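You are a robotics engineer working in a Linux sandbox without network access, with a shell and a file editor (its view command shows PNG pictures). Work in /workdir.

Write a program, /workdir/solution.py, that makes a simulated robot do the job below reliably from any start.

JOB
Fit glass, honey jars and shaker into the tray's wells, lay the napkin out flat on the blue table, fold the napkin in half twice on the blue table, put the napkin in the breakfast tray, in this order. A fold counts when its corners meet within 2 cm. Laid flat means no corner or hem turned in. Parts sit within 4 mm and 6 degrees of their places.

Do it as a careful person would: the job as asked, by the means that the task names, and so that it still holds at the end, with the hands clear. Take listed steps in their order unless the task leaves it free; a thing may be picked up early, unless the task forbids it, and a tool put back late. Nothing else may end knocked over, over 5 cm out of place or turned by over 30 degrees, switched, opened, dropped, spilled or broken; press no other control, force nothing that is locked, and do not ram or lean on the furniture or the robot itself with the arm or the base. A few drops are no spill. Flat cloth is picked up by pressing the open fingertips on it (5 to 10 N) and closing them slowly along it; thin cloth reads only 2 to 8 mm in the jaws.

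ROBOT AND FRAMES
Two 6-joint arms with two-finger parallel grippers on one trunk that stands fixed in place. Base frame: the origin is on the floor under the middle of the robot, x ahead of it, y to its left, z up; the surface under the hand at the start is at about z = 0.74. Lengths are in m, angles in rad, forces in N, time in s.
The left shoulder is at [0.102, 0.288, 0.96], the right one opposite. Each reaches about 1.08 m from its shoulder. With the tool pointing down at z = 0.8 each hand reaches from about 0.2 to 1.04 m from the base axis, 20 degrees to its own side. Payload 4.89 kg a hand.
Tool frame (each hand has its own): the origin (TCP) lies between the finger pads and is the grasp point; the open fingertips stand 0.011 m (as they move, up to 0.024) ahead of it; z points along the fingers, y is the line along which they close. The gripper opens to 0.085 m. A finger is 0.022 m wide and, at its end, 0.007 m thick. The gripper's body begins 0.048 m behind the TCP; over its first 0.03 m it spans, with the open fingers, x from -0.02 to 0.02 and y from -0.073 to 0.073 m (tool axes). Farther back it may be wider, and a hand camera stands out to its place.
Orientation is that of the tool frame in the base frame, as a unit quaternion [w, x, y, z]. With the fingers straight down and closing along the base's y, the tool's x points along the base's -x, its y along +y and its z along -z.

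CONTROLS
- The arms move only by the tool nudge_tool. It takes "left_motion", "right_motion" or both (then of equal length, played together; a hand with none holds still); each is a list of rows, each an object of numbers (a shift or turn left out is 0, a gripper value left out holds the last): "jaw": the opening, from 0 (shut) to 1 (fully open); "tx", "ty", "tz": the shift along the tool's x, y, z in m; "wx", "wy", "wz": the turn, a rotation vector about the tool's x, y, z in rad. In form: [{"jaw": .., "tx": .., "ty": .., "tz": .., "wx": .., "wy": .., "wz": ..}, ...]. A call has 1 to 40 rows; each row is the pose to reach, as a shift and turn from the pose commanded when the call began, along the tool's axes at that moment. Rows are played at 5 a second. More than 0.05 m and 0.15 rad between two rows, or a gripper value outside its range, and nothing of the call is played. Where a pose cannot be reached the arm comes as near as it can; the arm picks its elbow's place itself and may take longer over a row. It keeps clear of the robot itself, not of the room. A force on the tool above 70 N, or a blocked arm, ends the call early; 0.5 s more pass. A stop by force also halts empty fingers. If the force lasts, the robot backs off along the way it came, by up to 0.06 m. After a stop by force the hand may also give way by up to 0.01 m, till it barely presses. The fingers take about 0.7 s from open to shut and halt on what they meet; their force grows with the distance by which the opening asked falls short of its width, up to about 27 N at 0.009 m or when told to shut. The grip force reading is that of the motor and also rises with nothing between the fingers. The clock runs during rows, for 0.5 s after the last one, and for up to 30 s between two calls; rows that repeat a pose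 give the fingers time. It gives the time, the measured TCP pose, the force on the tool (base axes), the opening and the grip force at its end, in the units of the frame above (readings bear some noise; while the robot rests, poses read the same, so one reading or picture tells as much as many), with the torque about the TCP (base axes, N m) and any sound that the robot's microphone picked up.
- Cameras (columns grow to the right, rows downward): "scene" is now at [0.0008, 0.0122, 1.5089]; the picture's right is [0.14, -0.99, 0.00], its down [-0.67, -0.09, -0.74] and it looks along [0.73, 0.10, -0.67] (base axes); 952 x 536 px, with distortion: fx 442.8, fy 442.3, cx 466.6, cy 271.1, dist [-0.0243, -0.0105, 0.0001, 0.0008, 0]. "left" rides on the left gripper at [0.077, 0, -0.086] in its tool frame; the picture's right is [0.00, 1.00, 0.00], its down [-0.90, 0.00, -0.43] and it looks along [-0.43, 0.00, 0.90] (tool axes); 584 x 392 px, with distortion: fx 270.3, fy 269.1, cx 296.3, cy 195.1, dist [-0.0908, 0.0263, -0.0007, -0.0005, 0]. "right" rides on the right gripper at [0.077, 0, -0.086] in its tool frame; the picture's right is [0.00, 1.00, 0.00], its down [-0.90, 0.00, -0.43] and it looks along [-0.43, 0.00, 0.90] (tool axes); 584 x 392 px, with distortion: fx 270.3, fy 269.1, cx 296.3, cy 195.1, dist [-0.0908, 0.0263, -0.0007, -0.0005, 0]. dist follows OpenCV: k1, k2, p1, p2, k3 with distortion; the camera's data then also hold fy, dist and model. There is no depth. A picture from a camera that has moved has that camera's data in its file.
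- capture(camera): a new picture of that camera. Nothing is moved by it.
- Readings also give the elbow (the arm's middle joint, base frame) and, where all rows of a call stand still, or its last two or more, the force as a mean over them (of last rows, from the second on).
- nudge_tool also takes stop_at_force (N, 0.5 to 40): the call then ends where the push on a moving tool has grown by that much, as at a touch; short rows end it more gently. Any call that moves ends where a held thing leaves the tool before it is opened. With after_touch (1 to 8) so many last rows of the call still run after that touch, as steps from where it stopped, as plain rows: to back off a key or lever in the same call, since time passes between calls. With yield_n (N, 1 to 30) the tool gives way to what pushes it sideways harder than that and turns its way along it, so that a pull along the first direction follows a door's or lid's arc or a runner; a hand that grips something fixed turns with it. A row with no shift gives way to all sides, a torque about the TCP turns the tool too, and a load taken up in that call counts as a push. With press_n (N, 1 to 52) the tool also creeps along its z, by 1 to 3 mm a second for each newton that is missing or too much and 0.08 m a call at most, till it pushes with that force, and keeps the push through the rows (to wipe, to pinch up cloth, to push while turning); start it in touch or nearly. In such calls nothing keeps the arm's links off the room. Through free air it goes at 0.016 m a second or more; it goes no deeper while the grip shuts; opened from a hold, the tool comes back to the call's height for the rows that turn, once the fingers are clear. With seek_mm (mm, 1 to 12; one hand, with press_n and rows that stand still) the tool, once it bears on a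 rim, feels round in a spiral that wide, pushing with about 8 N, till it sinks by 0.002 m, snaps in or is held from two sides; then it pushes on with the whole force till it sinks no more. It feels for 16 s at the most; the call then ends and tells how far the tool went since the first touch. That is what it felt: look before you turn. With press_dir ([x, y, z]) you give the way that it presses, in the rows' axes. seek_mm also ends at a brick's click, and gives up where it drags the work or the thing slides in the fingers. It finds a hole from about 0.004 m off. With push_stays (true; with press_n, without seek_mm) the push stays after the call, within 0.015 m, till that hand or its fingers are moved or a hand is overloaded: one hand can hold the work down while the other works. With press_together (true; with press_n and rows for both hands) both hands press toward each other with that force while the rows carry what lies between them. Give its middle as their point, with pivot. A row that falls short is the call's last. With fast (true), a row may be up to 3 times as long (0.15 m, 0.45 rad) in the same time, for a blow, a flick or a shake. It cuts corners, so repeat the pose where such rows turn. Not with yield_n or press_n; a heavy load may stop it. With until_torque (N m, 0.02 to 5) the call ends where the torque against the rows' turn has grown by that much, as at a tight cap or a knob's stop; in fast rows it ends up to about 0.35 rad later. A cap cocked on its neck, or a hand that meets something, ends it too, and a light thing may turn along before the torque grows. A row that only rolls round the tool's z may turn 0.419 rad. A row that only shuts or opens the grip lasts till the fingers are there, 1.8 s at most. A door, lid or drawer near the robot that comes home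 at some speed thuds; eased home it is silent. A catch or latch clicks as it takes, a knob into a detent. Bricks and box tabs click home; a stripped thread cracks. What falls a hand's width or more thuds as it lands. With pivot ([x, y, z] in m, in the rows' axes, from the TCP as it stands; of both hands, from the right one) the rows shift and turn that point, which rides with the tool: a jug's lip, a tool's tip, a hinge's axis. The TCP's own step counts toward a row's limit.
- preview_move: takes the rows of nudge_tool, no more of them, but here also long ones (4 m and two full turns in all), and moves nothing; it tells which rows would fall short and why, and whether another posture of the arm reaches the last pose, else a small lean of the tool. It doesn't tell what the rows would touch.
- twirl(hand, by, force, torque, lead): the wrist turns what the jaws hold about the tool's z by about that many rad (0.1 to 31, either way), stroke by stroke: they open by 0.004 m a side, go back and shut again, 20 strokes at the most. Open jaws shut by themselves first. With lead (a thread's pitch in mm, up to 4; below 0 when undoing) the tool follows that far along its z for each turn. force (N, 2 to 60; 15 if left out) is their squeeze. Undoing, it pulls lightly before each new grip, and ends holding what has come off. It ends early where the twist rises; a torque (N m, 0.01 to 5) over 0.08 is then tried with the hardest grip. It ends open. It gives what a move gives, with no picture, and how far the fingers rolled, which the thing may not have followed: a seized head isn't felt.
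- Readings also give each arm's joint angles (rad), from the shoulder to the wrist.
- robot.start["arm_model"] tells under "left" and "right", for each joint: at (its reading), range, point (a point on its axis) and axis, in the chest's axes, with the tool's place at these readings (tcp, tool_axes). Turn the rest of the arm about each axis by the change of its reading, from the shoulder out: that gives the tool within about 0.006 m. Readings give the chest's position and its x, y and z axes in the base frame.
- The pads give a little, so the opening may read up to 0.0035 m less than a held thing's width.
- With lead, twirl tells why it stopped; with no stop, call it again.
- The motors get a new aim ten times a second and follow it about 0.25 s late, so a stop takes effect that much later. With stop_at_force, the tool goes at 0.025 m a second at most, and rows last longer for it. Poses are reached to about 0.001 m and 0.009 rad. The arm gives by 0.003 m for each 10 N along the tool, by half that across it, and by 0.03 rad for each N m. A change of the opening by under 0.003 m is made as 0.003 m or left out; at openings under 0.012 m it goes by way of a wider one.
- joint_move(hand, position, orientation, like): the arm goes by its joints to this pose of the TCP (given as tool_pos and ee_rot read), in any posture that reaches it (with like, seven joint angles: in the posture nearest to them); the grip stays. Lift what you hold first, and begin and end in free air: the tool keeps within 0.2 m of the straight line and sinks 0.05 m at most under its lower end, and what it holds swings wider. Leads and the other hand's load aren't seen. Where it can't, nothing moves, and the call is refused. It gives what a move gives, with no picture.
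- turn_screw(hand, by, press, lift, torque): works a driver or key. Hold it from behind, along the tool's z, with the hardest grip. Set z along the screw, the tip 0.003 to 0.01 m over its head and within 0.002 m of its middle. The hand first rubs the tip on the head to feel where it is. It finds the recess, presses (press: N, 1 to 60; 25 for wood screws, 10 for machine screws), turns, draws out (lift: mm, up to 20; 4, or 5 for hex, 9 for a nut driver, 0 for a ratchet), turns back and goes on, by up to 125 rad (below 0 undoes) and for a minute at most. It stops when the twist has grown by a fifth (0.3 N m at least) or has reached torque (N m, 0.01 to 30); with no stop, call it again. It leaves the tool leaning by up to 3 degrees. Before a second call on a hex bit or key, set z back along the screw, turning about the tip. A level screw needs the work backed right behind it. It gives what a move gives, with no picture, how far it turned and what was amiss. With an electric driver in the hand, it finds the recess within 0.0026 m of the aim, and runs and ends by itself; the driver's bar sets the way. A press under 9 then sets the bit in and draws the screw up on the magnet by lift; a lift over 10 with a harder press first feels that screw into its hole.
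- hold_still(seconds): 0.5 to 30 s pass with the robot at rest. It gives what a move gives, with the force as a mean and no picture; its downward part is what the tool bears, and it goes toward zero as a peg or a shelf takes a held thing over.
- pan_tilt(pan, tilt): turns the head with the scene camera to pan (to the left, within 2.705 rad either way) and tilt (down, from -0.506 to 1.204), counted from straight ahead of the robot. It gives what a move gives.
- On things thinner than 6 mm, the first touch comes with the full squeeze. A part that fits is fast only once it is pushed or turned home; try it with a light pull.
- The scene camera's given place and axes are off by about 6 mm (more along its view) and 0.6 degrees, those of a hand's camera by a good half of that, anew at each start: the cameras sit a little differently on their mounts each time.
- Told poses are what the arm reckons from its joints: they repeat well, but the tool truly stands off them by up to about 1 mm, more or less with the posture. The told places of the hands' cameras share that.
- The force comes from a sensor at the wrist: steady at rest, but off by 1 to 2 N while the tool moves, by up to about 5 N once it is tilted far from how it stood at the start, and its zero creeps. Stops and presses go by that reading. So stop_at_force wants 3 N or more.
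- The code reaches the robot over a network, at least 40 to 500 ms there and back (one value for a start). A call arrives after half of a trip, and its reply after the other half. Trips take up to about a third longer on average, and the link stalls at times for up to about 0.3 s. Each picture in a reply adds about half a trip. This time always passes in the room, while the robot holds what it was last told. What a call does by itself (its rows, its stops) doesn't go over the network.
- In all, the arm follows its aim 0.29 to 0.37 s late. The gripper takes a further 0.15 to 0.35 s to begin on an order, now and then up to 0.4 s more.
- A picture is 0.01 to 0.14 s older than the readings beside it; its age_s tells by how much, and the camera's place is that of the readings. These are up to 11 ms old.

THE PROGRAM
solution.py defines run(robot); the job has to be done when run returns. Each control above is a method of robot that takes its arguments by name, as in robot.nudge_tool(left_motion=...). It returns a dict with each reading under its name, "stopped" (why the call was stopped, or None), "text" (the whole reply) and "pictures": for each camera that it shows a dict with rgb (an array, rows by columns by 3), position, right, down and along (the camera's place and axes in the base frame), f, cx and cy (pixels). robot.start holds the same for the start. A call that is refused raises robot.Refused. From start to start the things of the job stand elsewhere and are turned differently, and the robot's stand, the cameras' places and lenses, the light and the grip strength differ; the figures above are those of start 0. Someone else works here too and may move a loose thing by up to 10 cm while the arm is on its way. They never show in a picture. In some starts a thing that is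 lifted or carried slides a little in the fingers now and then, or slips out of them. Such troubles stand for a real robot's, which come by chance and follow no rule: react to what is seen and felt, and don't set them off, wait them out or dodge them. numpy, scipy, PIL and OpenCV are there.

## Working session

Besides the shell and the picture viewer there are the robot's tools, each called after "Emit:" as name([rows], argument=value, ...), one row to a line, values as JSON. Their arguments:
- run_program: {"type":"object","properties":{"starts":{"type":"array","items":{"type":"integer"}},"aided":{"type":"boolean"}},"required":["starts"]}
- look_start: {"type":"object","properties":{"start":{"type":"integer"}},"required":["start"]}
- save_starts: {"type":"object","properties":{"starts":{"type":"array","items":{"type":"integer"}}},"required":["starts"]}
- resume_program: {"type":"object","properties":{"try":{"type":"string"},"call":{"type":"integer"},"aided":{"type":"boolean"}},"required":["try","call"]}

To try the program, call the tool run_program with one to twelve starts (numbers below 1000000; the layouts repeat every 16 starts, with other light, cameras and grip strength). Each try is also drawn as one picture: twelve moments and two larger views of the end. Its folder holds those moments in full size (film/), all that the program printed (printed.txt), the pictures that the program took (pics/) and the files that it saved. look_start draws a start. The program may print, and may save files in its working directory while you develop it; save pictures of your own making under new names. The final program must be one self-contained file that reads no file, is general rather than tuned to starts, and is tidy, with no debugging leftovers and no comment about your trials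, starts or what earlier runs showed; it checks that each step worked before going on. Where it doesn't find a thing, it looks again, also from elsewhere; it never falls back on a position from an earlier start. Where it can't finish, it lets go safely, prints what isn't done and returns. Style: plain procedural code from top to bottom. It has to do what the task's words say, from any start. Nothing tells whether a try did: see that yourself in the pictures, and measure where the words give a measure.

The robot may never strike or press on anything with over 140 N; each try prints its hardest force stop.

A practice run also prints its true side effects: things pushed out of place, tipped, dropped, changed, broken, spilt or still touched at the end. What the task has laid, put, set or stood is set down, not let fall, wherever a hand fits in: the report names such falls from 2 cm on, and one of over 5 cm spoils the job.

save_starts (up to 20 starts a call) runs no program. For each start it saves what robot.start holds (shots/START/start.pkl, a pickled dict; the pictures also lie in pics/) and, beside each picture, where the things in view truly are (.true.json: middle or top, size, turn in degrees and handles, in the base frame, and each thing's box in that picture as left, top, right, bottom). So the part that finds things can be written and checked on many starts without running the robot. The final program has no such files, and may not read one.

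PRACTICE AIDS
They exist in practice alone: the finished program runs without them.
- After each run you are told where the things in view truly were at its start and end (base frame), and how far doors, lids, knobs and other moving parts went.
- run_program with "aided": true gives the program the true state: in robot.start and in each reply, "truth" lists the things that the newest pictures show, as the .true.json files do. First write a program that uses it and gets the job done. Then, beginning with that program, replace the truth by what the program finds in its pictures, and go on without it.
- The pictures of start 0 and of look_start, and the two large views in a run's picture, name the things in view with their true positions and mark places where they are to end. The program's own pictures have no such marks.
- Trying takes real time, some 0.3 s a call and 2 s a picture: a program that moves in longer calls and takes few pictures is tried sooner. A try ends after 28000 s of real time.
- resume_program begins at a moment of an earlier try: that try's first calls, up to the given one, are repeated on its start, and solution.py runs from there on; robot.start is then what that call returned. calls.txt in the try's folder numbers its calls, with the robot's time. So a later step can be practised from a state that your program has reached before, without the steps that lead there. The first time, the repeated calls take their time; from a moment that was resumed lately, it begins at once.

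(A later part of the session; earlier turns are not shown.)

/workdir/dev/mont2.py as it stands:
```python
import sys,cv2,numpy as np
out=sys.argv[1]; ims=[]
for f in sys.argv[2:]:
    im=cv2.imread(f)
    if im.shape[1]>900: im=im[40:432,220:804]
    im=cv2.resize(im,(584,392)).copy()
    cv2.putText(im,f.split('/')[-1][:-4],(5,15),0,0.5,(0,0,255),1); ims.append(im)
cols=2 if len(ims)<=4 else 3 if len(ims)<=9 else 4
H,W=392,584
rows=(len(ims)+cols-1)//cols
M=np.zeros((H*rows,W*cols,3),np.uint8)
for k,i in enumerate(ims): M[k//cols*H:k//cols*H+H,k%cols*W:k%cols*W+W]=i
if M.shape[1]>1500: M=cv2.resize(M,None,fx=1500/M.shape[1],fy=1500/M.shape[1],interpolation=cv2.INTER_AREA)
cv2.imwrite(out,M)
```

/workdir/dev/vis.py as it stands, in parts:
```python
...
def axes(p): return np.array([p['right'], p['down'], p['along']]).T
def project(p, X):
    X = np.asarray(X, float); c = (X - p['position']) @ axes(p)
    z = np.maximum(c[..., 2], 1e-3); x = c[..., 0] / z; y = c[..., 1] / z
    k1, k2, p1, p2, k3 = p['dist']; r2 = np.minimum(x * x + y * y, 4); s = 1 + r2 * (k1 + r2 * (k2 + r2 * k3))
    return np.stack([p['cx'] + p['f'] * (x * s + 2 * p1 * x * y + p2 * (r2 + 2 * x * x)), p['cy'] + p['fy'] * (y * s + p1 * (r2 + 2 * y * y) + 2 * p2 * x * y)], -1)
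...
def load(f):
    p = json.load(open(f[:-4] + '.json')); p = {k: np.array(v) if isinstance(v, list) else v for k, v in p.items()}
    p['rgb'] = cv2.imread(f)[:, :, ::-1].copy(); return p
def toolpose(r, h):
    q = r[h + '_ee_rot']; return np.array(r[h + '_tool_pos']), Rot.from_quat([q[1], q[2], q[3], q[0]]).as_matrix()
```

View /workdir/v/a.png

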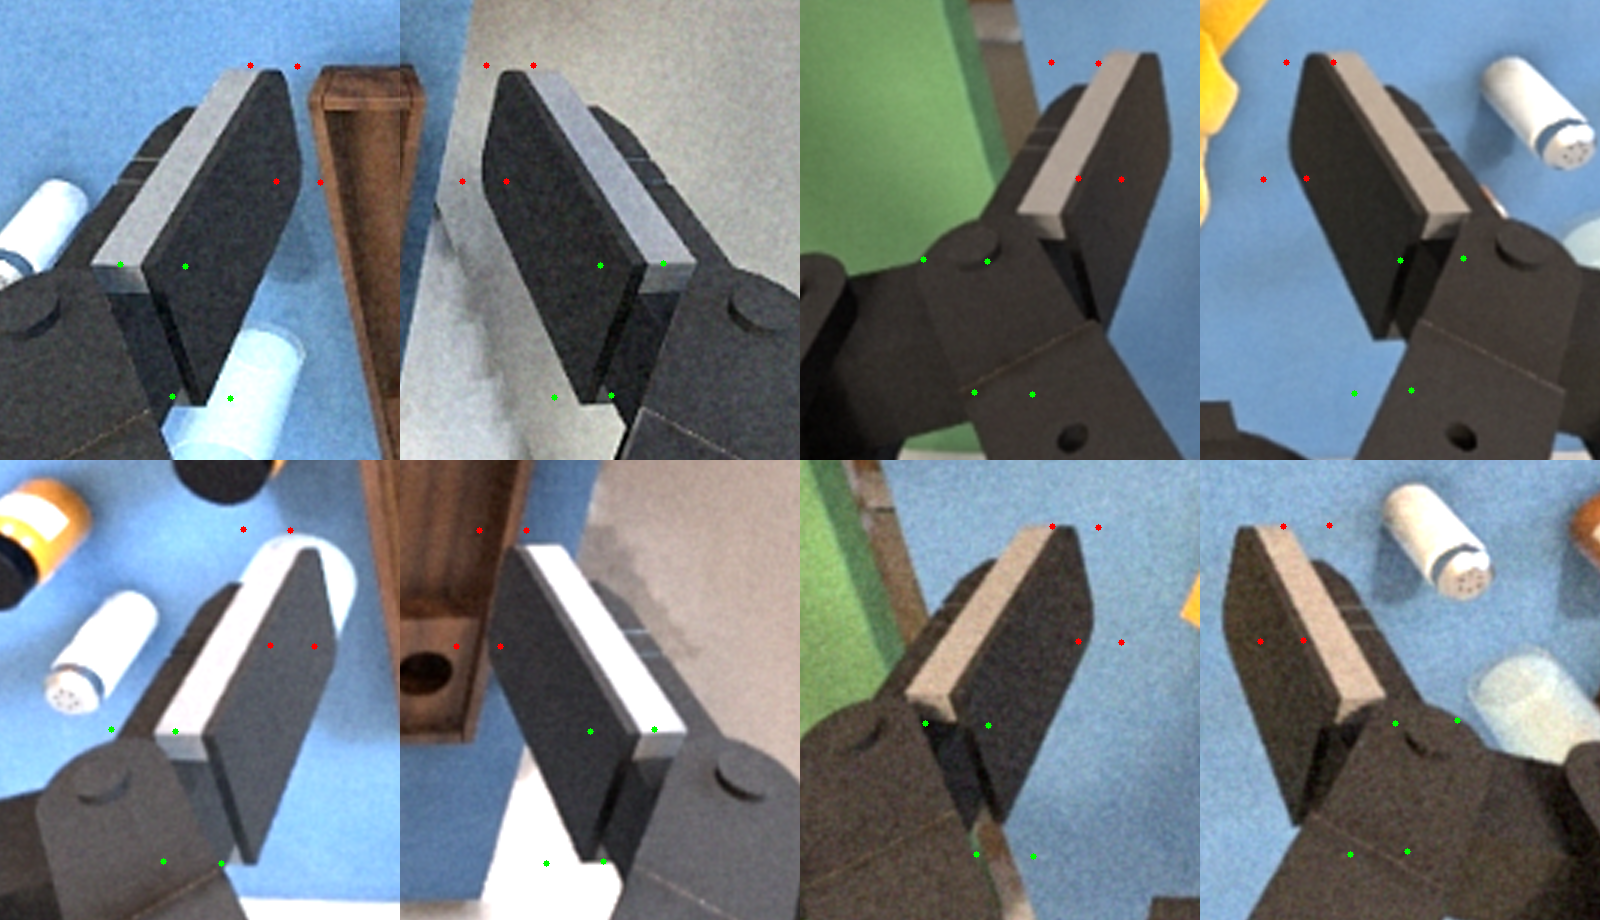

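```bash
cd /workdir; ls; ls runs; cat dev/base.py; cat dev/vis.py; cat dev/last.sh
```

```text
dev
pics
runs
shots
solution.py
start0
v
002_start0
003_start0
004_start0
005_start0
006_start0
007_start0
008_start0
009_start0
010_start0
011_start0
012_start0
013_start0
import time, pickle
import numpy as np, cv2
from scipy.spatial.transform import Rotation as Rot

S = {}
DOWN = np.diag([-1.0, 1.0, -1.0])

def rz(a): return Rot.from_rotvec([0, 0, a]).as_matrix()
def ry(a): return Rot.from_rotvec([0, a, 0]).as_matrix()
def rx(a): return Rot.from_rotvec([a, 0, 0]).as_matrix()
def ori(yaw=0.0, tilt=0.0, roll=0.0):
    return rz(yaw) @ ry(-tilt) @ DOWN @ rz(roll)
def pose(h):
    r = S['last']; q = r[h + '_ee_rot']
    return np.array(r[h + '_tool_pos']), Rot.from_quat([q[1], q[2], q[3], q[0]]).as_matrix()
def init(robot):
    S['robot'] = robot; S['last'] = dict(robot.start); S['n'] = 0
def note(r):
    S['last'].update(r); return r
def rows_for(h, path):
    p0, R0 = pose(h); rows = []
    for p, R, j in path:
        t = R0.T @ (p - p0); w = Rot.from_matrix(R0.T @ R).as_rotvec()
        row = dict(zip(('tx', 'ty', 'tz', 'wx', 'wy', 'wz'), map(float, (*t, *w))))
        if j is not None: row['jaw'] = float(j)
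        rows.append(row)
    return rows
def line(a, b, n):
    w = Rot.from_matrix(a[1].T @ b[1]).as_rotvec()
    return [(a[0] + (b[0] - a[0]) * k / n, a[1] @ Rot.from_rotvec(w * k / n).as_matrix(), b[2] if len(b) > 2 else None) for k in range(1, n + 1)]
def steps(a, b, v=0.045, w=0.14):
    return max(1, int(np.ceil(max(np.linalg.norm(b[0] - a[0]) / v, Rot.from_matrix(a[1].T @ b[1]).magnitude() / w))))
def play(paths, **kw):
    n = len(next(iter(paths.values())))
    for i in range(0, n, 40):
        t = time.time()
        r = note(S['robot'].nudge_tool(**{h + '_motion': rows_for(h, p[i:i + 40]) for h, p in paths.items()}, **kw))
        print('nudge', min(40, n - i), 'clock', r['clock'], 'real %.1f' % (time.time() - t), r['stopped'], list(r.get('pictures', {})), [(h, r[h + '_tool_pos'], r[h + '_ft_force'], r[h + '_width']) for h in paths])
        if r['stopped']: break
    return r
def go(v=0.045, kw={}, **goals):
    goals = {h: (np.array(g[0], float), *g[1:]) for h, g in goals.items()}
    n = max(steps(pose(h), g, v) for h, g in goals.items())
    return play({h: line(pose(h), g, n) for h, g in goals.items()}, **kw)
def snap(c, name=None):
    t = time.time()
    r = note(S['robot'].capture(camera=c)); S['n'] += 1
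    print('snap', c, 'real %.1f' % (time.time() - t))
    pickle.dump(r, open('%s.pkl' % (name or 'p%02d' % S['n']), 'wb'))
    return r['pictures'][c]
def napkin():
    for t in S['last'].get('truth', []):
        if t['name'] == 'napkin':
            print('NAPKIN', {k: t[k] for k in t if k not in ('name', 'box')}); return t
def jaw(h, w, n=1, **kw):
    p, R = pose(h); w0 = S['last'][h + '_width']
    return play({h: [(p, R, min(1, max(0, (w0 + (w - w0) * k / n) / 0.085))) for k in range(1, n + 1)]}, **kw)
def pinch(h, xy, R, w=0.035, f=7, z=0.74):
    go(**{h: ([xy[0], xy[1], z + 0.07], R, w / 0.085)})
    go(**{h: ([xy[0], xy[1], z + 0.035], R)})
    go(v=0.005, kw=dict(stop_at_force=4), **{h: ([xy[0], xy[1], z + 0.005], R)})
    p, R = pose(h)
    js = [w / 0.085] * 3 + list(np.linspace(w / 0.085, 0, 12)) + [0] * 3
    r = play({h: [(p, R, j) for j in js]}, press_n=f)
    print(r['text'])
def look_at(cam, target, up=(0, 0, 1)):
    cam = np.array(cam, float); a = np.array(target, float) - cam; a /= np.linalg.norm(a)
    d = -np.array(up, float); d -= a * (d @ a); d /= np.linalg.norm(d)
    r = np.cross(d, a)
    C = np.array([[0, 1, 0], [-0.902, 0, -0.431], [-0.431, 0, 0.902]]).T
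    R = Rot.from_matrix(np.array([r, d, a]).T @ C.T).as_matrix()
    return cam - R @ np.array([0.077, 0, -0.086]), R
def flat_ori(xdir, tilt=0.0):
    """tool down with its x along xdir, leaning forward by tilt"""
    x = np.array([xdir[0], xdir[1], 0.0]); x /= np.linalg.norm(x); z = np.array([0, 0, -1.0])
    return ry(-tilt) @ np.array([x, np.cross(z, x), z]).T
def hem_grip(corner, along, inward, d=0.018, w=0.035, inset=0.016):
    along = np.array(along, float); along /= np.linalg.norm(along)
    n = np.array([-along[1], along[0]]); n *= np.sign(n @ np.array(inward))
    return np.array(corner[:2]) + along * inset + n * (d - w / 2), flat_ori(-along)
def pinch2(grips, w=0.035, f=7, z=0.74, n=10):
    go(**{h: ([*g[0], z + 0.12], g[1], w / 0.085) for h, g in grips.items()})
    pass
    go(v=0.03, **{h: ([*g[0], z + 0.029], g[1]) for h, g in grips.items()})
    js = [w / 0.085] * 5 + list(np.linspace(w / 0.085, 0, n)) + [0] * 2
    play({h: [(*pose(h), j) for j in js] for h in grips}, press_n=f)
def path2(ways, v=0.03, **kw):
    """ways: hand -> list of (p, R)"""
    out = {h: [] for h in ways}; cur = {h: pose(h) for h in ways}
    for k in range(len(next(iter(ways.values())))):
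        g = {h: (np.array(ways[h][k][0], float), *ways[h][k][1:]) for h in ways}
        n = max(steps(cur[h], g[h], v) for h in ways)
        for h in ways: out[h] += line(cur[h], g[h], n); cur[h] = g[h]
    return play(out, **kw)
def diag_grip(corner, inward, d=0.025):
    n = np.array(inward, float); n /= np.linalg.norm(n)
    return np.array(corner[:2]) + n * d, flat_ori(-n)
def wrench(h):
    r = S['last']; R = pose(h)[1]
    print('   W', h, 'z', r[h + '_tool_pos'][2], 'F', np.round(R.T @ r.get(h + '_mean force', r[h + '_ft_force']), 2), 'T', np.round(R.T @ r[h + '_ft_torque'], 3), 'ydir_z %.4f xdir_z %.4f' % (R[2, 1], R[2, 0]), 'w', r[h + '_width'], r[h + '_grasp_force'])
def pinch1(h, xy, R, w=0.035, f=7, z=0.74, js=None, pre=3):
    tip = np.interp(w, [0, 0.02, 0.04, 0.06, 0.085], [0.0245, 0.0245, 0.023, 0.0195, 0.011])
    go(**{h: ([*xy, z + 0.08], R, w / 0.085)})
    go(v=0.03, **{h: ([*xy, z + tip + 0.004], R)})
    play({h: [(*pose(h), w / 0.085)] * pre + [(*pose(h), j / 0.085) for j in js]}, press_n=f)
    wd = S['last'][h + '_width']; print('PINCH', h, np.round(xy, 3), w, f, len(js), '->', wd)
    return wd
def release(hands, w=0.05, z=None):
    play({h: [(*pose(h), j / 0.085) for j in (w / 2, w)] for h in hands})
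    go(v=0.03, **{h: (pose(h)[0] + [0, 0, 0.08], pose(h)[1]) for h in hands})
def overview(y=-0.12):
    go(right=([0.80, y, 1.08], ori(0, 0.0, 0), 1.0), left=([0.62, 0.36, 1.0], ori(), 1.0))
    snap('right'); return napkin()
def overview(y=-0.14):
    go(right=([0.86, y, 1.08], ori(0, -0.1, 0), 1.0), left=([0.62, 0.36, 1.0], ori(), 1.0))
    snap('right'); return napkin()
def overview(y=-0.14):
    go(right=([0.76, y, 1.12], ori(0, -0.15, 0), 1.0), left=([0.62, 0.36, 1.0], ori(), 1.0))
    snap('right'); return napkin()
import numpy as np, cv2, pickle, json
from scipy.spatial.transform import Rotation as Rot
def axes(p): return np.array([p['right'], p['down'], p['along']]).T
def project(p, X):
    X = np.asarray(X, float); c = (X - p['position']) @ axes(p)
    z = np.maximum(c[..., 2], 1e-3); x = c[..., 0] / z; y = c[..., 1] / z
    k1, k2, p1, p2, k3 = p['dist']; r2 = np.minimum(x * x + y * y, 4); s = 1 + r2 * (k1 + r2 * (k2 + r2 * k3))
    return np.stack([p['cx'] + p['f'] * (x * s + 2 * p1 * x * y + p2 * (r2 + 2 * x * x)), p['cy'] + p['fy'] * (y * s + p1 * (r2 + 2 * y * y) + 2 * p2 * x * y)], -1)
def rays(p, uv):
    K = np.array([[p['f'], 0, p['cx']], [0, p['fy'], p['cy']], [0, 0, 1]])
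    n = cv2.undistortPoints(np.asarray(uv, float).reshape(-1, 1, 2), K, np.array(p['dist'])).reshape(-1, 2)
    return np.c_[n, np.ones(len(n))] @ axes(p).T
def onplane(p, uv, z):
    d = rays(p, uv); return p['position'] + d * ((z - p['position'][2]) / d[:, 2:])
def load(f):
    p = json.load(open(f[:-4] + '.json')); p = {k: np.array(v) if isinstance(v, list) else v for k, v in p.items()}
    p['rgb'] = cv2.imread(f)[:, :, ::-1].copy(); return p
def toolpose(r, h):
    q = r[h + '_ee_rot']; return np.array(r[h + '_tool_pos']), Rot.from_quat([q[1], q[2], q[3], q[0]]).as_matrix()
#!/bin/bash
# montage of the pictures of the newest (or given) run
R=${1:-$(ls -d /workdir/runs/* | tail -1)}
echo $R; date
cut -c1-${W:-260} $R/printed.txt | grep -v '^snap' | sed 's/\[\] //; s/None //' | tail -${N:-60}
python3 /workdir/dev/mont2.py /workdir/v/a.png $(ls $R/pics/*.png | grep -v '/000_')
```

```bash
cd /workdir; ls shots/0 shots/0/pics; cat shots/0/pics/*scene*.true.json; ls runs/002*; ls runs/002*/pics
```

```text
shots/0:
pics
start.pkl

shots/0/pics:
000_left.json
000_left.png
000_left.true.json
000_right.json
000_right.png
000_right.true.json
000_scene.json
000_scene.png
000_scene.true.json
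{"time_s": 0.0, "things": [{"name": "breakfast tray", "centre": [0.878, 0.423, 0.755], "size": [0.332, 0.26, 0.03], "yaw": -180.0, "tilt": 0, "foot_top_z": [0.74, 0.77], "box": [288, 208, 422, 302]}, {"name": "juice glass", "centre": [0.939, 0.218, 0.783], "size": [0.058, 0.057, 0.085], "yaw": -108.0, "tilt": 0, "foot_top_z": [0.74, 0.825], "box": [428, 215, 451, 252]}, {"name": "honey jar", "centre": [0.807, 0.239, 0.77], "size": [0.042, 0.042, 0.06], "yaw": -107.0, "tilt": 0, "foot_top_z": [0.74, 0.8], "box": [413, 255, 431, 283]}, {"name": "honey jar", "centre": [0.906, 0.116, 0.77], "size": [0.042, 0.042, 0.06], "yaw": -121.0, "tilt": 0, "foot_top_z": [0.74, 0.8], "box": [467, 235, 484, 262]}, {"name": "salt shaker", "centre": [0.81, 0.12, 0.773], "size": [0.03, 0.03, 0.067], "yaw": -73.0, "tilt": 0, "foot_top_z": [0.74, 0.807], "box": [463, 259, 476, 285]}, {"name": "napkin", "centre": [0.823, -0.12, 0.759], "corners": [[0.706, -0.003, 0.742], [0.673, -0.079, 0.759], [0.846, -0.227, 0.741], [0.938, -0.102, 0.744]], "top_z": 0.797, "own_corners": [[0.855, -0.084, 0.74], [0.915, -0.179, 0.743], [0.846, -0.227, 0.741], [0.706, -0.003, 0.742]], "lies_open": 0.25, "box": [516, 251, 607, 329]}, {"name": "blue table", "top": [0.89, 0.1, 0.74], "size": [0.56, 0.94], "yaw": 0.0}, {"name": "breakfast tray", "top": [0.84, 0.423, 0.746], "size": [0.24, 0.244], "yaw": -180.0}, {"name": "back right burner knob", "centre": [0.522, 0.836, 0.869], "handles": [[0.511, 0.836, 0.869]], "moves": "turns", "axis": [-1.0, 0.0, 0.0], "pivot": [0.535, 0.836, 0.869], "now": 0.0, "shut_open": [0.0, 180.0], "box": [113, 288, 125, 310]}]}calls.txt
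film
film.png
p01.pkl
p02.pkl
p03.pkl
p04.pkl
p05.pkl
p06.pkl
p07.pkl
p08.pkl
pics
printed.txt
solution.py
000_left.json
000_left.png
000_right.json
000_right.png
000_scene.json
000_scene.png
002_left.json
002_left.png
003_right.json
003_right.png
005_left.json
005_left.png
006_right.json
006_right.png
009_left.json
009_left.png
011_left.json
011_left.png
013_left.json
013_left.png
014_scene.json
014_scene.png
```

View /workdir/start0/pics/000_scene.png

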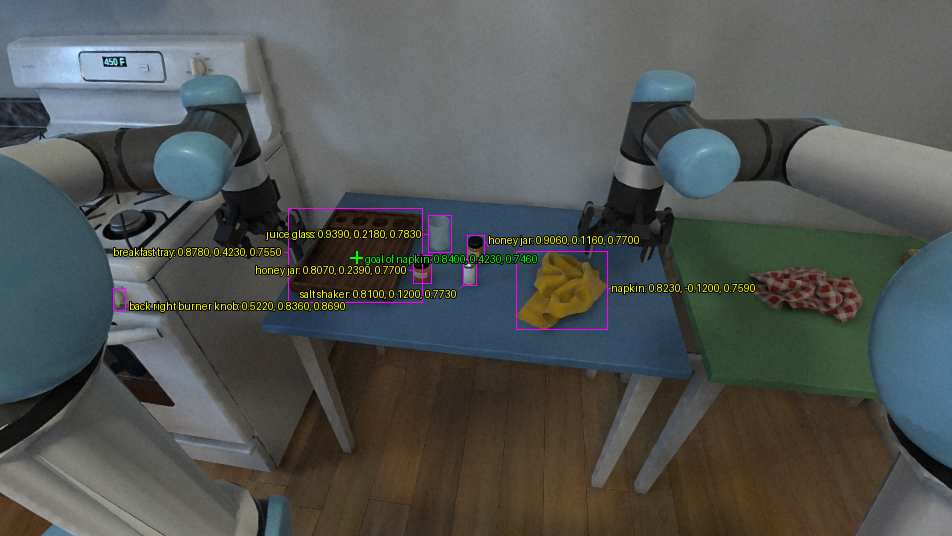

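View /workdir/runs/002_start0/pics/002_left.png

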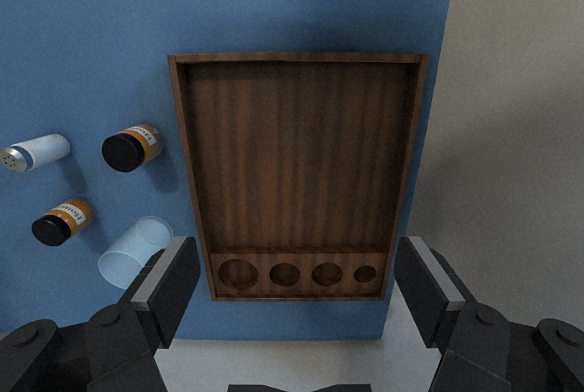

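View /workdir/runs/002_start0/pics/009_left.png

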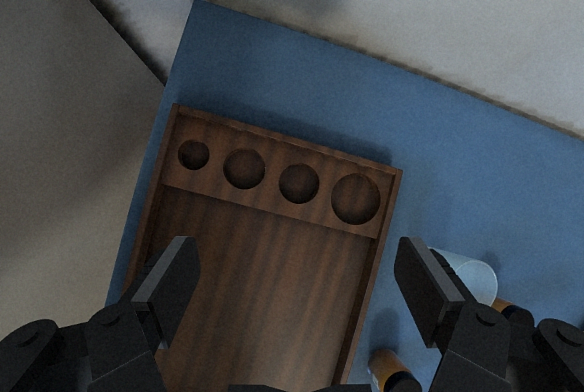

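View /workdir/runs/002_start0/pics/011_left.png

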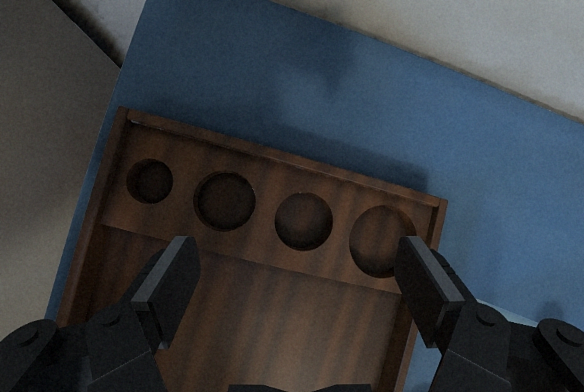

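View /workdir/runs/002_start0/pics/005_left.png

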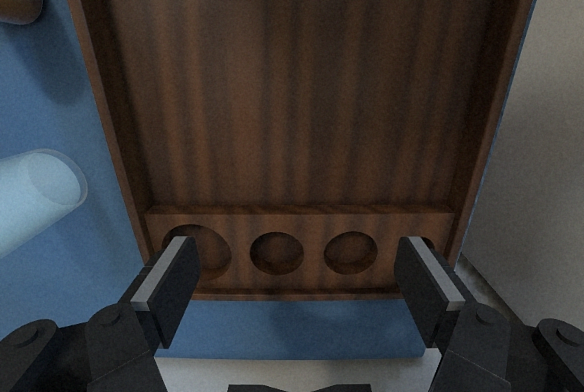

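```bash
cd /workdir; cat runs/002_start0/calls.txt; tail -30 runs/002_start0/solution.py
```

```text
1 1.9 s nudge_tool
2 2.0 s capture
3 2.1 s capture
4 3.6 s nudge_tool
5 3.7 s capture
6 3.8 s capture
7 8.8 s nudge_tool
8 8.9 s capture
9 10.2 s nudge_tool
10 10.3 s capture
11 12.5 s nudge_tool
12 12.5 s capture
13 12.7 s capture
        r = note(S['robot'].nudge_tool(**{h + '_motion': rows_for(h, p[i:i + 40]) for h, p in paths.items()}, **kw))
        print('nudge', min(40, n - i), 'clock', r['clock'], 'real %.1f' % (time.time() - t), r['stopped'], list(r.get('pictures', {})), [(h, r[h + '_tool_pos'], r[h + '_ft_force'], r[h + '_width']) for h in paths])
        if r['stopped']: break
    return r
def go(v=0.045, kw={}, **goals):
    goals = {h: (np.array(g[0], float), *g[1:]) for h, g in goals.items()}
    n = max(steps(pose(h), g, v) for h, g in goals.items())
    return play({h: line(pose(h), g, n) for h, g in goals.items()}, **kw)
def snap(c, name=None):
    t = time.time()
    r = note(S['robot'].capture(camera=c)); S['n'] += 1
    print('snap', c, 'real %.1f' % (time.time() - t))
    pickle.dump(r, open('%s.pkl' % (name or 'p%02d' % S['n']), 'wb'))
    return r['pictures'][c]
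def run(robot):
    init(robot)
    r = go(left=([0.80, 0.42, 0.98], ori()), right=([0.74, -0.12, 0.95], ori()))
    print(r['text']); print(r.keys()); print(r.get('truth'))
    snap('left'); snap('right')
    r = go(left=([0.93, 0.42, 0.86], ori()), right=([0.78, -0.12, 0.86], ori()))
    snap('left'); snap('right')
    r = go(left=([0.95, 0.42, 0.95], ori(0, 0.45, 2.85)), right=([0.70, -0.32, 1.0], ori()))
    snap('left')
    r = go(left=([0.98, 0.42, 0.86], ori(0, 0.5, 2.85)))
    print(r['text'])
    snap('left')
    r = go(left=([0.82, 0.20, 0.95], ori(0, 0.5, 2.85)))
    print(r['text'])
    snap('left')
    snap('scene')
```

```bash
cd /workdir; cat > dev/rect.py <<'E'
import sys; sys.path.insert(0,'/workdir/dev')
from vis import *
def rect(p, x0,x1,y0,y1,z,res):
    xs=np.arange(x1,x0,-res); ys=np.arange(y1,y0,-res)
    X=np.stack([*np.meshgrid(xs,ys,indexing='ij'),np.full((len(xs),len(ys)),z)],-1)
    uv=project(p,X).astype(np.float32)
    return cv2.remap(p['rgb'],uv[...,0],uv[...,1],cv2.INTER_CUBIC)
def bright(im,g=0.6):
    return (255*(im/255.)**g).astype(np.uint8)
if __name__=='__main__':
    out=[]
    for n in ('002','005','009','011'):
        p=load(f'/workdir/runs/002_start0/pics/{n}_left.png')
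        out.append(cv2.convertScaleAbs(rect(p,0.94,1.06,0.28,0.57,0.76,0.0004),alpha=2.6))
    im=np.vstack([np.hstack(out[:2]),np.hstack(out[2:])])
    cv2.imwrite('/workdir/v/a.png',im[:,:,::-1])
E
python3 dev/rect.py
```

```text
(no output)
```

View /workdir/v/a.png

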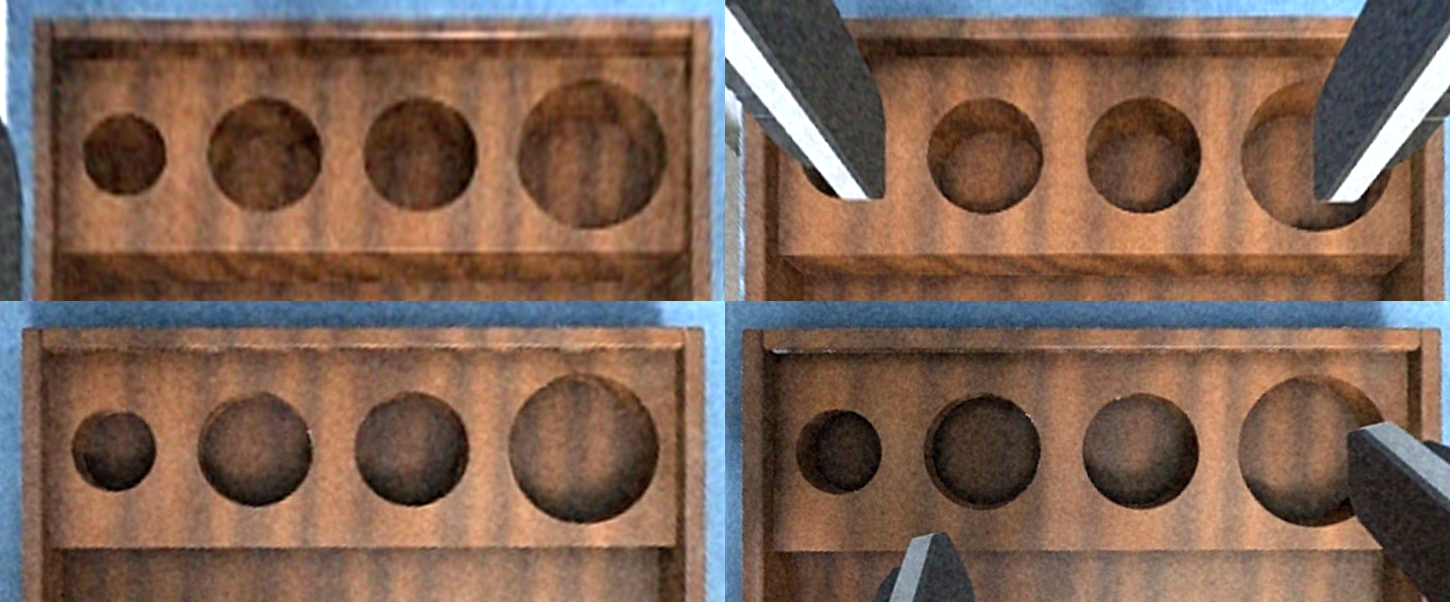

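```bash
cd /workdir; cat runs/007_start0/calls.txt; ls runs/007_start0 runs/007_start0/pics; tail -25 runs/007_start0/solution.py; python3 dev/mont2.py v/a.png $(ls runs/007_start0/pics/*.png | grep -v 000_)
```

```text
1 3.6 s nudge_tool
2 6.6 s nudge_tool
3 8.0 s nudge_tool
4 9.0 s hold_still
5 10.6 s nudge_tool
6 10.7 s capture
7 12.0 s nudge_tool
8 12.1 s capture
9 13.4 s nudge_tool
10 13.5 s capture
11 14.9 s nudge_tool
12 14.9 s capture
13 16.3 s nudge_tool
14 16.4 s capture
15 18.4 s nudge_tool
16 18.5 s capture
17 20.2 s nudge_tool
18 20.3 s capture
19 21.4 s nudge_tool
20 21.5 s capture
runs/007_start0:
calls.txt
film
film.png
p01.pkl
p02.pkl
p03.pkl
p04.pkl
p05.pkl
p06.pkl
p07.pkl
p08.pkl
pics
printed.txt
solution.py

runs/007_start0/pics:
000_left.json
000_left.png
000_right.json
000_right.png
000_scene.json
000_scene.png
007_left.json
007_left.png
010_left.json
010_left.png
012_left.json
012_left.png
014_left.json
014_left.png
016_left.json
016_left.png
019_left.json
019_left.png
021_left.json
021_left.png
023_left.json
023_left.png
    out = {h: [] for h in ways}; cur = {h: pose(h) for h in ways}
    for k in range(len(next(iter(ways.values())))):
        g = {h: (np.array(ways[h][k][0], float), *ways[h][k][1:]) for h in ways}
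        n = max(steps(cur[h], g[h], v) for h in ways)
        for h in ways: out[h] += line(cur[h], g[h], n); cur[h] = g[h]
    return play(out, **kw)
def diag_grip(corner, inward, d=0.025):
    n = np.array(inward, float); n /= np.linalg.norm(n)
    return np.array(corner[:2]) + n * d, flat_ori(-n)
def wrench(h):
    r = S['last']; R = pose(h)[1]
    print('   W', h, 'z', r[h + '_tool_pos'][2], 'F', np.round(R.T @ r.get(h + '_mean force', r[h + '_ft_force']), 2), 'T', np.round(R.T @ r[h + '_ft_torque'], 3), 'ydir_z %.4f xdir_z %.4f' % (R[2, 1], R[2, 0]), 'w', r[h + '_width'], r[h + '_grasp_force'])
def run(robot):
    init(robot)
    g = diag_grip([0.706, -0.003], [0.2, -0.98], 0.030)
    w = 0.04
    go(right=([*g[0], 0.86], flat_ori([0.2, -0.98]), w / 0.085), left=([0.70, 0.25, 0.95], ori(-1.5, 0.5, np.pi * 0.95)))
    go(left=look_at([0.675, 0.11, 0.84], [0.712, -0.03, 0.72]))
    go(v=0.03, right=([*g[0], 0.769], flat_ori([0.2, -0.98])))
    note(robot.hold_still(seconds=0.5)); wrench('right')
    play({'right': [(*pose('right'), None)] * 4}, press_n=7, push_stays=True); wrench('right'); snap('left')
    for x in (0.033, 0.026, 0.019, 0.012, 0.006, 0):
        play({'right': [(*pose('right'), x / 0.085)] * 1}, press_n=7, push_stays=True); wrench('right'); snap('left')
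    go(v=0.03, right=([*g[0], 0.80], flat_ori([0.2, -0.98]))); snap('left'); wrench('right')
    napkin()
```

View /workdir/v/a.png

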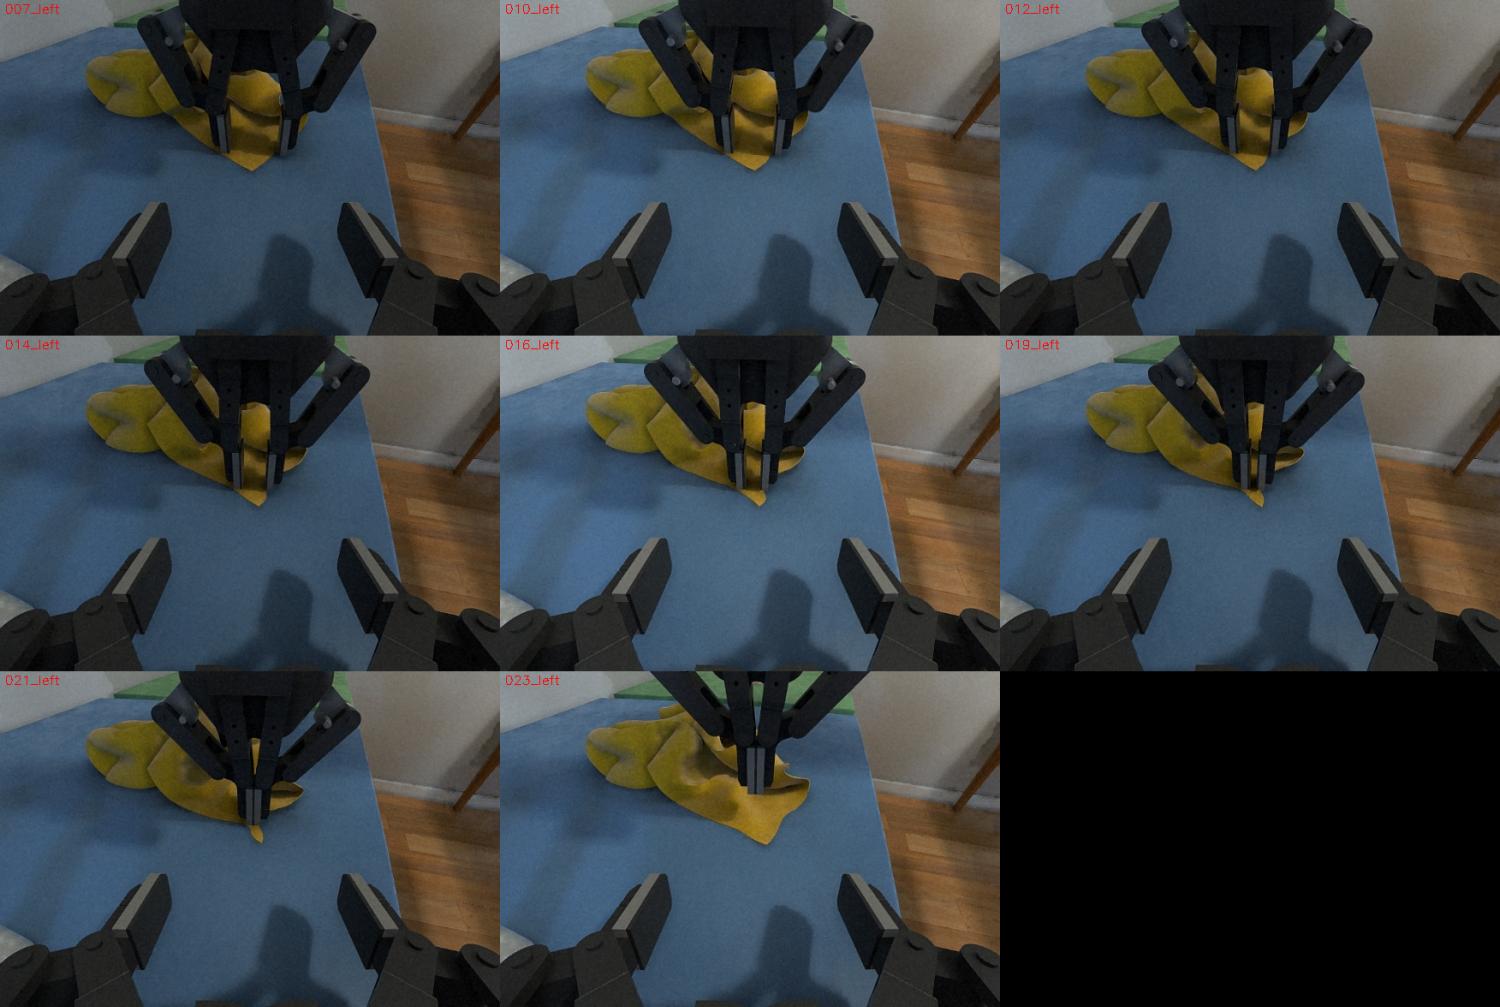

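```bash
cd /workdir; cat > dev/geo.py <<'E'
import sys; sys.path.insert(0,'/workdir/dev')
from vis import *
from scipy.optimize import least_squares
from scipy.ndimage import map_coordinates, gaussian_filter
def corrected(p, c):
    A=axes(p); q=dict(p); q['position']=p['position']+A@c[:3]; B=A@Rot.from_rotvec(c[3:6]).as_matrix()
    q['right'],q['down'],q['along']=B.T; return q
def feats(p):
    im=cv2.GaussianBlur(p['rgb'].astype(np.float32),(0,0),0.8)+6
    return dict(red=(im[...,0]-im[...,2])/(im[...,0]+im[...,2]), lum=np.log(im.sum(2)))
views=[]
for k in (1,3,5,6,7):
    r=pickle.load(open(f'/workdir/runs/002_start0/p0{k}.pkl','rb')); p={k:(np.array(v) if isinstance(v,list) else v) for k,v in r['pictures']['left'].items()}
    p['F']=feats(p); p['tool']=toolpose(r,'left'); views.append(p)
m=np.zeros((392,584),np.uint8)
for poly in ([(168,230),(205,230),(205,280),(165,360),(180,392),(0,392),(0,320),(100,300)],[(390,230),(428,230),(490,295),(584,310),(584,392),(420,392),(430,355),(388,280)],[(222,378),(378,378),(378,392),(222,392)]): cv2.fillPoly(m,[np.array(poly)],1)
def model(x,p):
    # x: cam 6, tray x y yaw, well u, v*4, r*3, zblock, L, W
    tx,ty,yaw=x[6:9]; R=Rot.from_rotvec([0,0,yaw]).as_matrix(); o=np.array([tx,ty,0]); L,W=x[18:20]
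    out=[]
    for n,t,h,l in (((1,0,0),(0,1,0),L/2,W/2),((-1,0,0),(0,1,0),L/2,W/2),((0,1,0),(1,0,0),W/2,L/2),((0,-1,0),(1,0,0),W/2,L/2)):
        n=np.array(n,float);t=np.array(t,float)
        z=0.74 if (p['position']-o)@(R@n)>h else 0.77
        s=np.linspace(-0.92,0.92,40)[:,None]*l
        out.append(('red',(n*h+s*t+[0,0,z])@R.T+o,np.tile(R@n,(40,1)),np.tile(R@t,(40,1)),-1))
    a=np.linspace(0,2*np.pi,48,endpoint=False); n=np.c_[np.cos(a),np.sin(a),0*a]; t=np.c_[-np.sin(a),np.cos(a),0*a]
    for v,r in zip(x[10:14],x[[14,15,15,16]]):
        out.append(('lum',(n*r+[x[9],v,x[17]])@R.T+o,n@R.T,t@R.T,1))
    return out
x0=np.r_[np.zeros(6),0.878,0.423,0,0.12,-0.087,-0.018,0.044,0.101,0.030,0.023,0.0165,0.762,0.332,0.26]
sig=np.r_[[0.004]*3,[0.006]*3,[0.02]*3,[0.01]*9,[0.00001]*2]
x=x0.copy()
for reach in (10,8,6,4,3,2,2):
    obs=[]
    for p in views:
        q=corrected(p,x); o=[]
        for f,X,N,T,pol in model(x,p):
            uv=project(q,X); t=project(q,X+1e-3*T)-uv; n=np.c_[t[:,1],-t[:,0]]; n/=np.linalg.norm(n,axis=1)[:,None]+1e-9
            n*=np.sign(((project(q,X+1e-3*N)-uv)*n).sum(1))[:,None]
            s=np.arange(-reach-1,reach+1.01,0.25); P=uv[:,None]+s[None,:,None]*n[:,None]
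            g=pol*np.gradient(map_coordinates(p['F'][f],[P[...,1],P[...,0]],order=3,mode='nearest'),axis=1)*4
            k=g[:,4:-4].argmax(1)+4; st=g[np.arange(len(g)),k]
            ok=(uv>8).all(1)&(uv<[576,384]).all(1)
            ok[ok]&=m[uv[ok,1].astype(int),uv[ok,0].astype(int)]==0
            ok&=st>0.03
            o.append((P[np.arange(len(g)),k],n,ok))
        obs.append(o)
    def res(x):
        r=[(x-x0)/sig*0.5]
        for p,o in zip(views,obs):
            q=corrected(p,x)
            for (f,X,N,T,pol),(P,n,ok) in zip(model(x,p),o): r.append((((project(q,X)-P)*n).sum(1))[ok])
        return np.concatenate(r)
    s=least_squares(res,x,x_scale=sig,loss='soft_l1',f_scale=0.5); x=s.x
    print(reach,len(s.fun),np.median(abs(s.fun)).round(3),np.round(x,4))
ims=[]
for p,o in zip(views,obs):
    im=cv2.resize(cv2.convertScaleAbs(p['rgb'],alpha=1.8),None,fx=2,fy=2,interpolation=cv2.INTER_CUBIC); q=corrected(p,x)
    for (f,X,N,T,pol),(P,n,ok) in zip(model(x,p),o):
        for u,k in zip(project(q,X),ok):
            if abs(u).max()<2000: cv2.circle(im,tuple(np.round(u*2+0.5).astype(int)),1,(0,255,0) if k else (255,0,0),-1)
    ims.append(im)
cv2.imwrite('/workdir/v/a.png',cv2.resize(np.vstack([np.hstack(ims[:2]),np.hstack(ims[2:4])]),None,fx=0.75,fy=0.75,interpolation=cv2.INTER_AREA)[:,:,::-1])
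np.save('/workdir/v/cal0.npy',x)
E
python3 dev/geo.py
```

```text
Traceback (most recent call last):
  File "/workdir/dev/geo.py", line 14, in <module>
    p['F']=feats(p); p['tool']=toolpose(r,'left'); views.append(p)
                               ~~~~~~~~^^^^^^^^^^
  File "/workdir/dev/vis.py", line 19, in toolpose
    q = r[h + '_ee_rot']; return np.array(r[h + '_tool_pos']), Rot.from_quat([q[1], q[2], q[3], q[0]]).as_matrix()
        ~^^^^^^^^^^^^^^^
KeyError: 'left_ee_rot'
```

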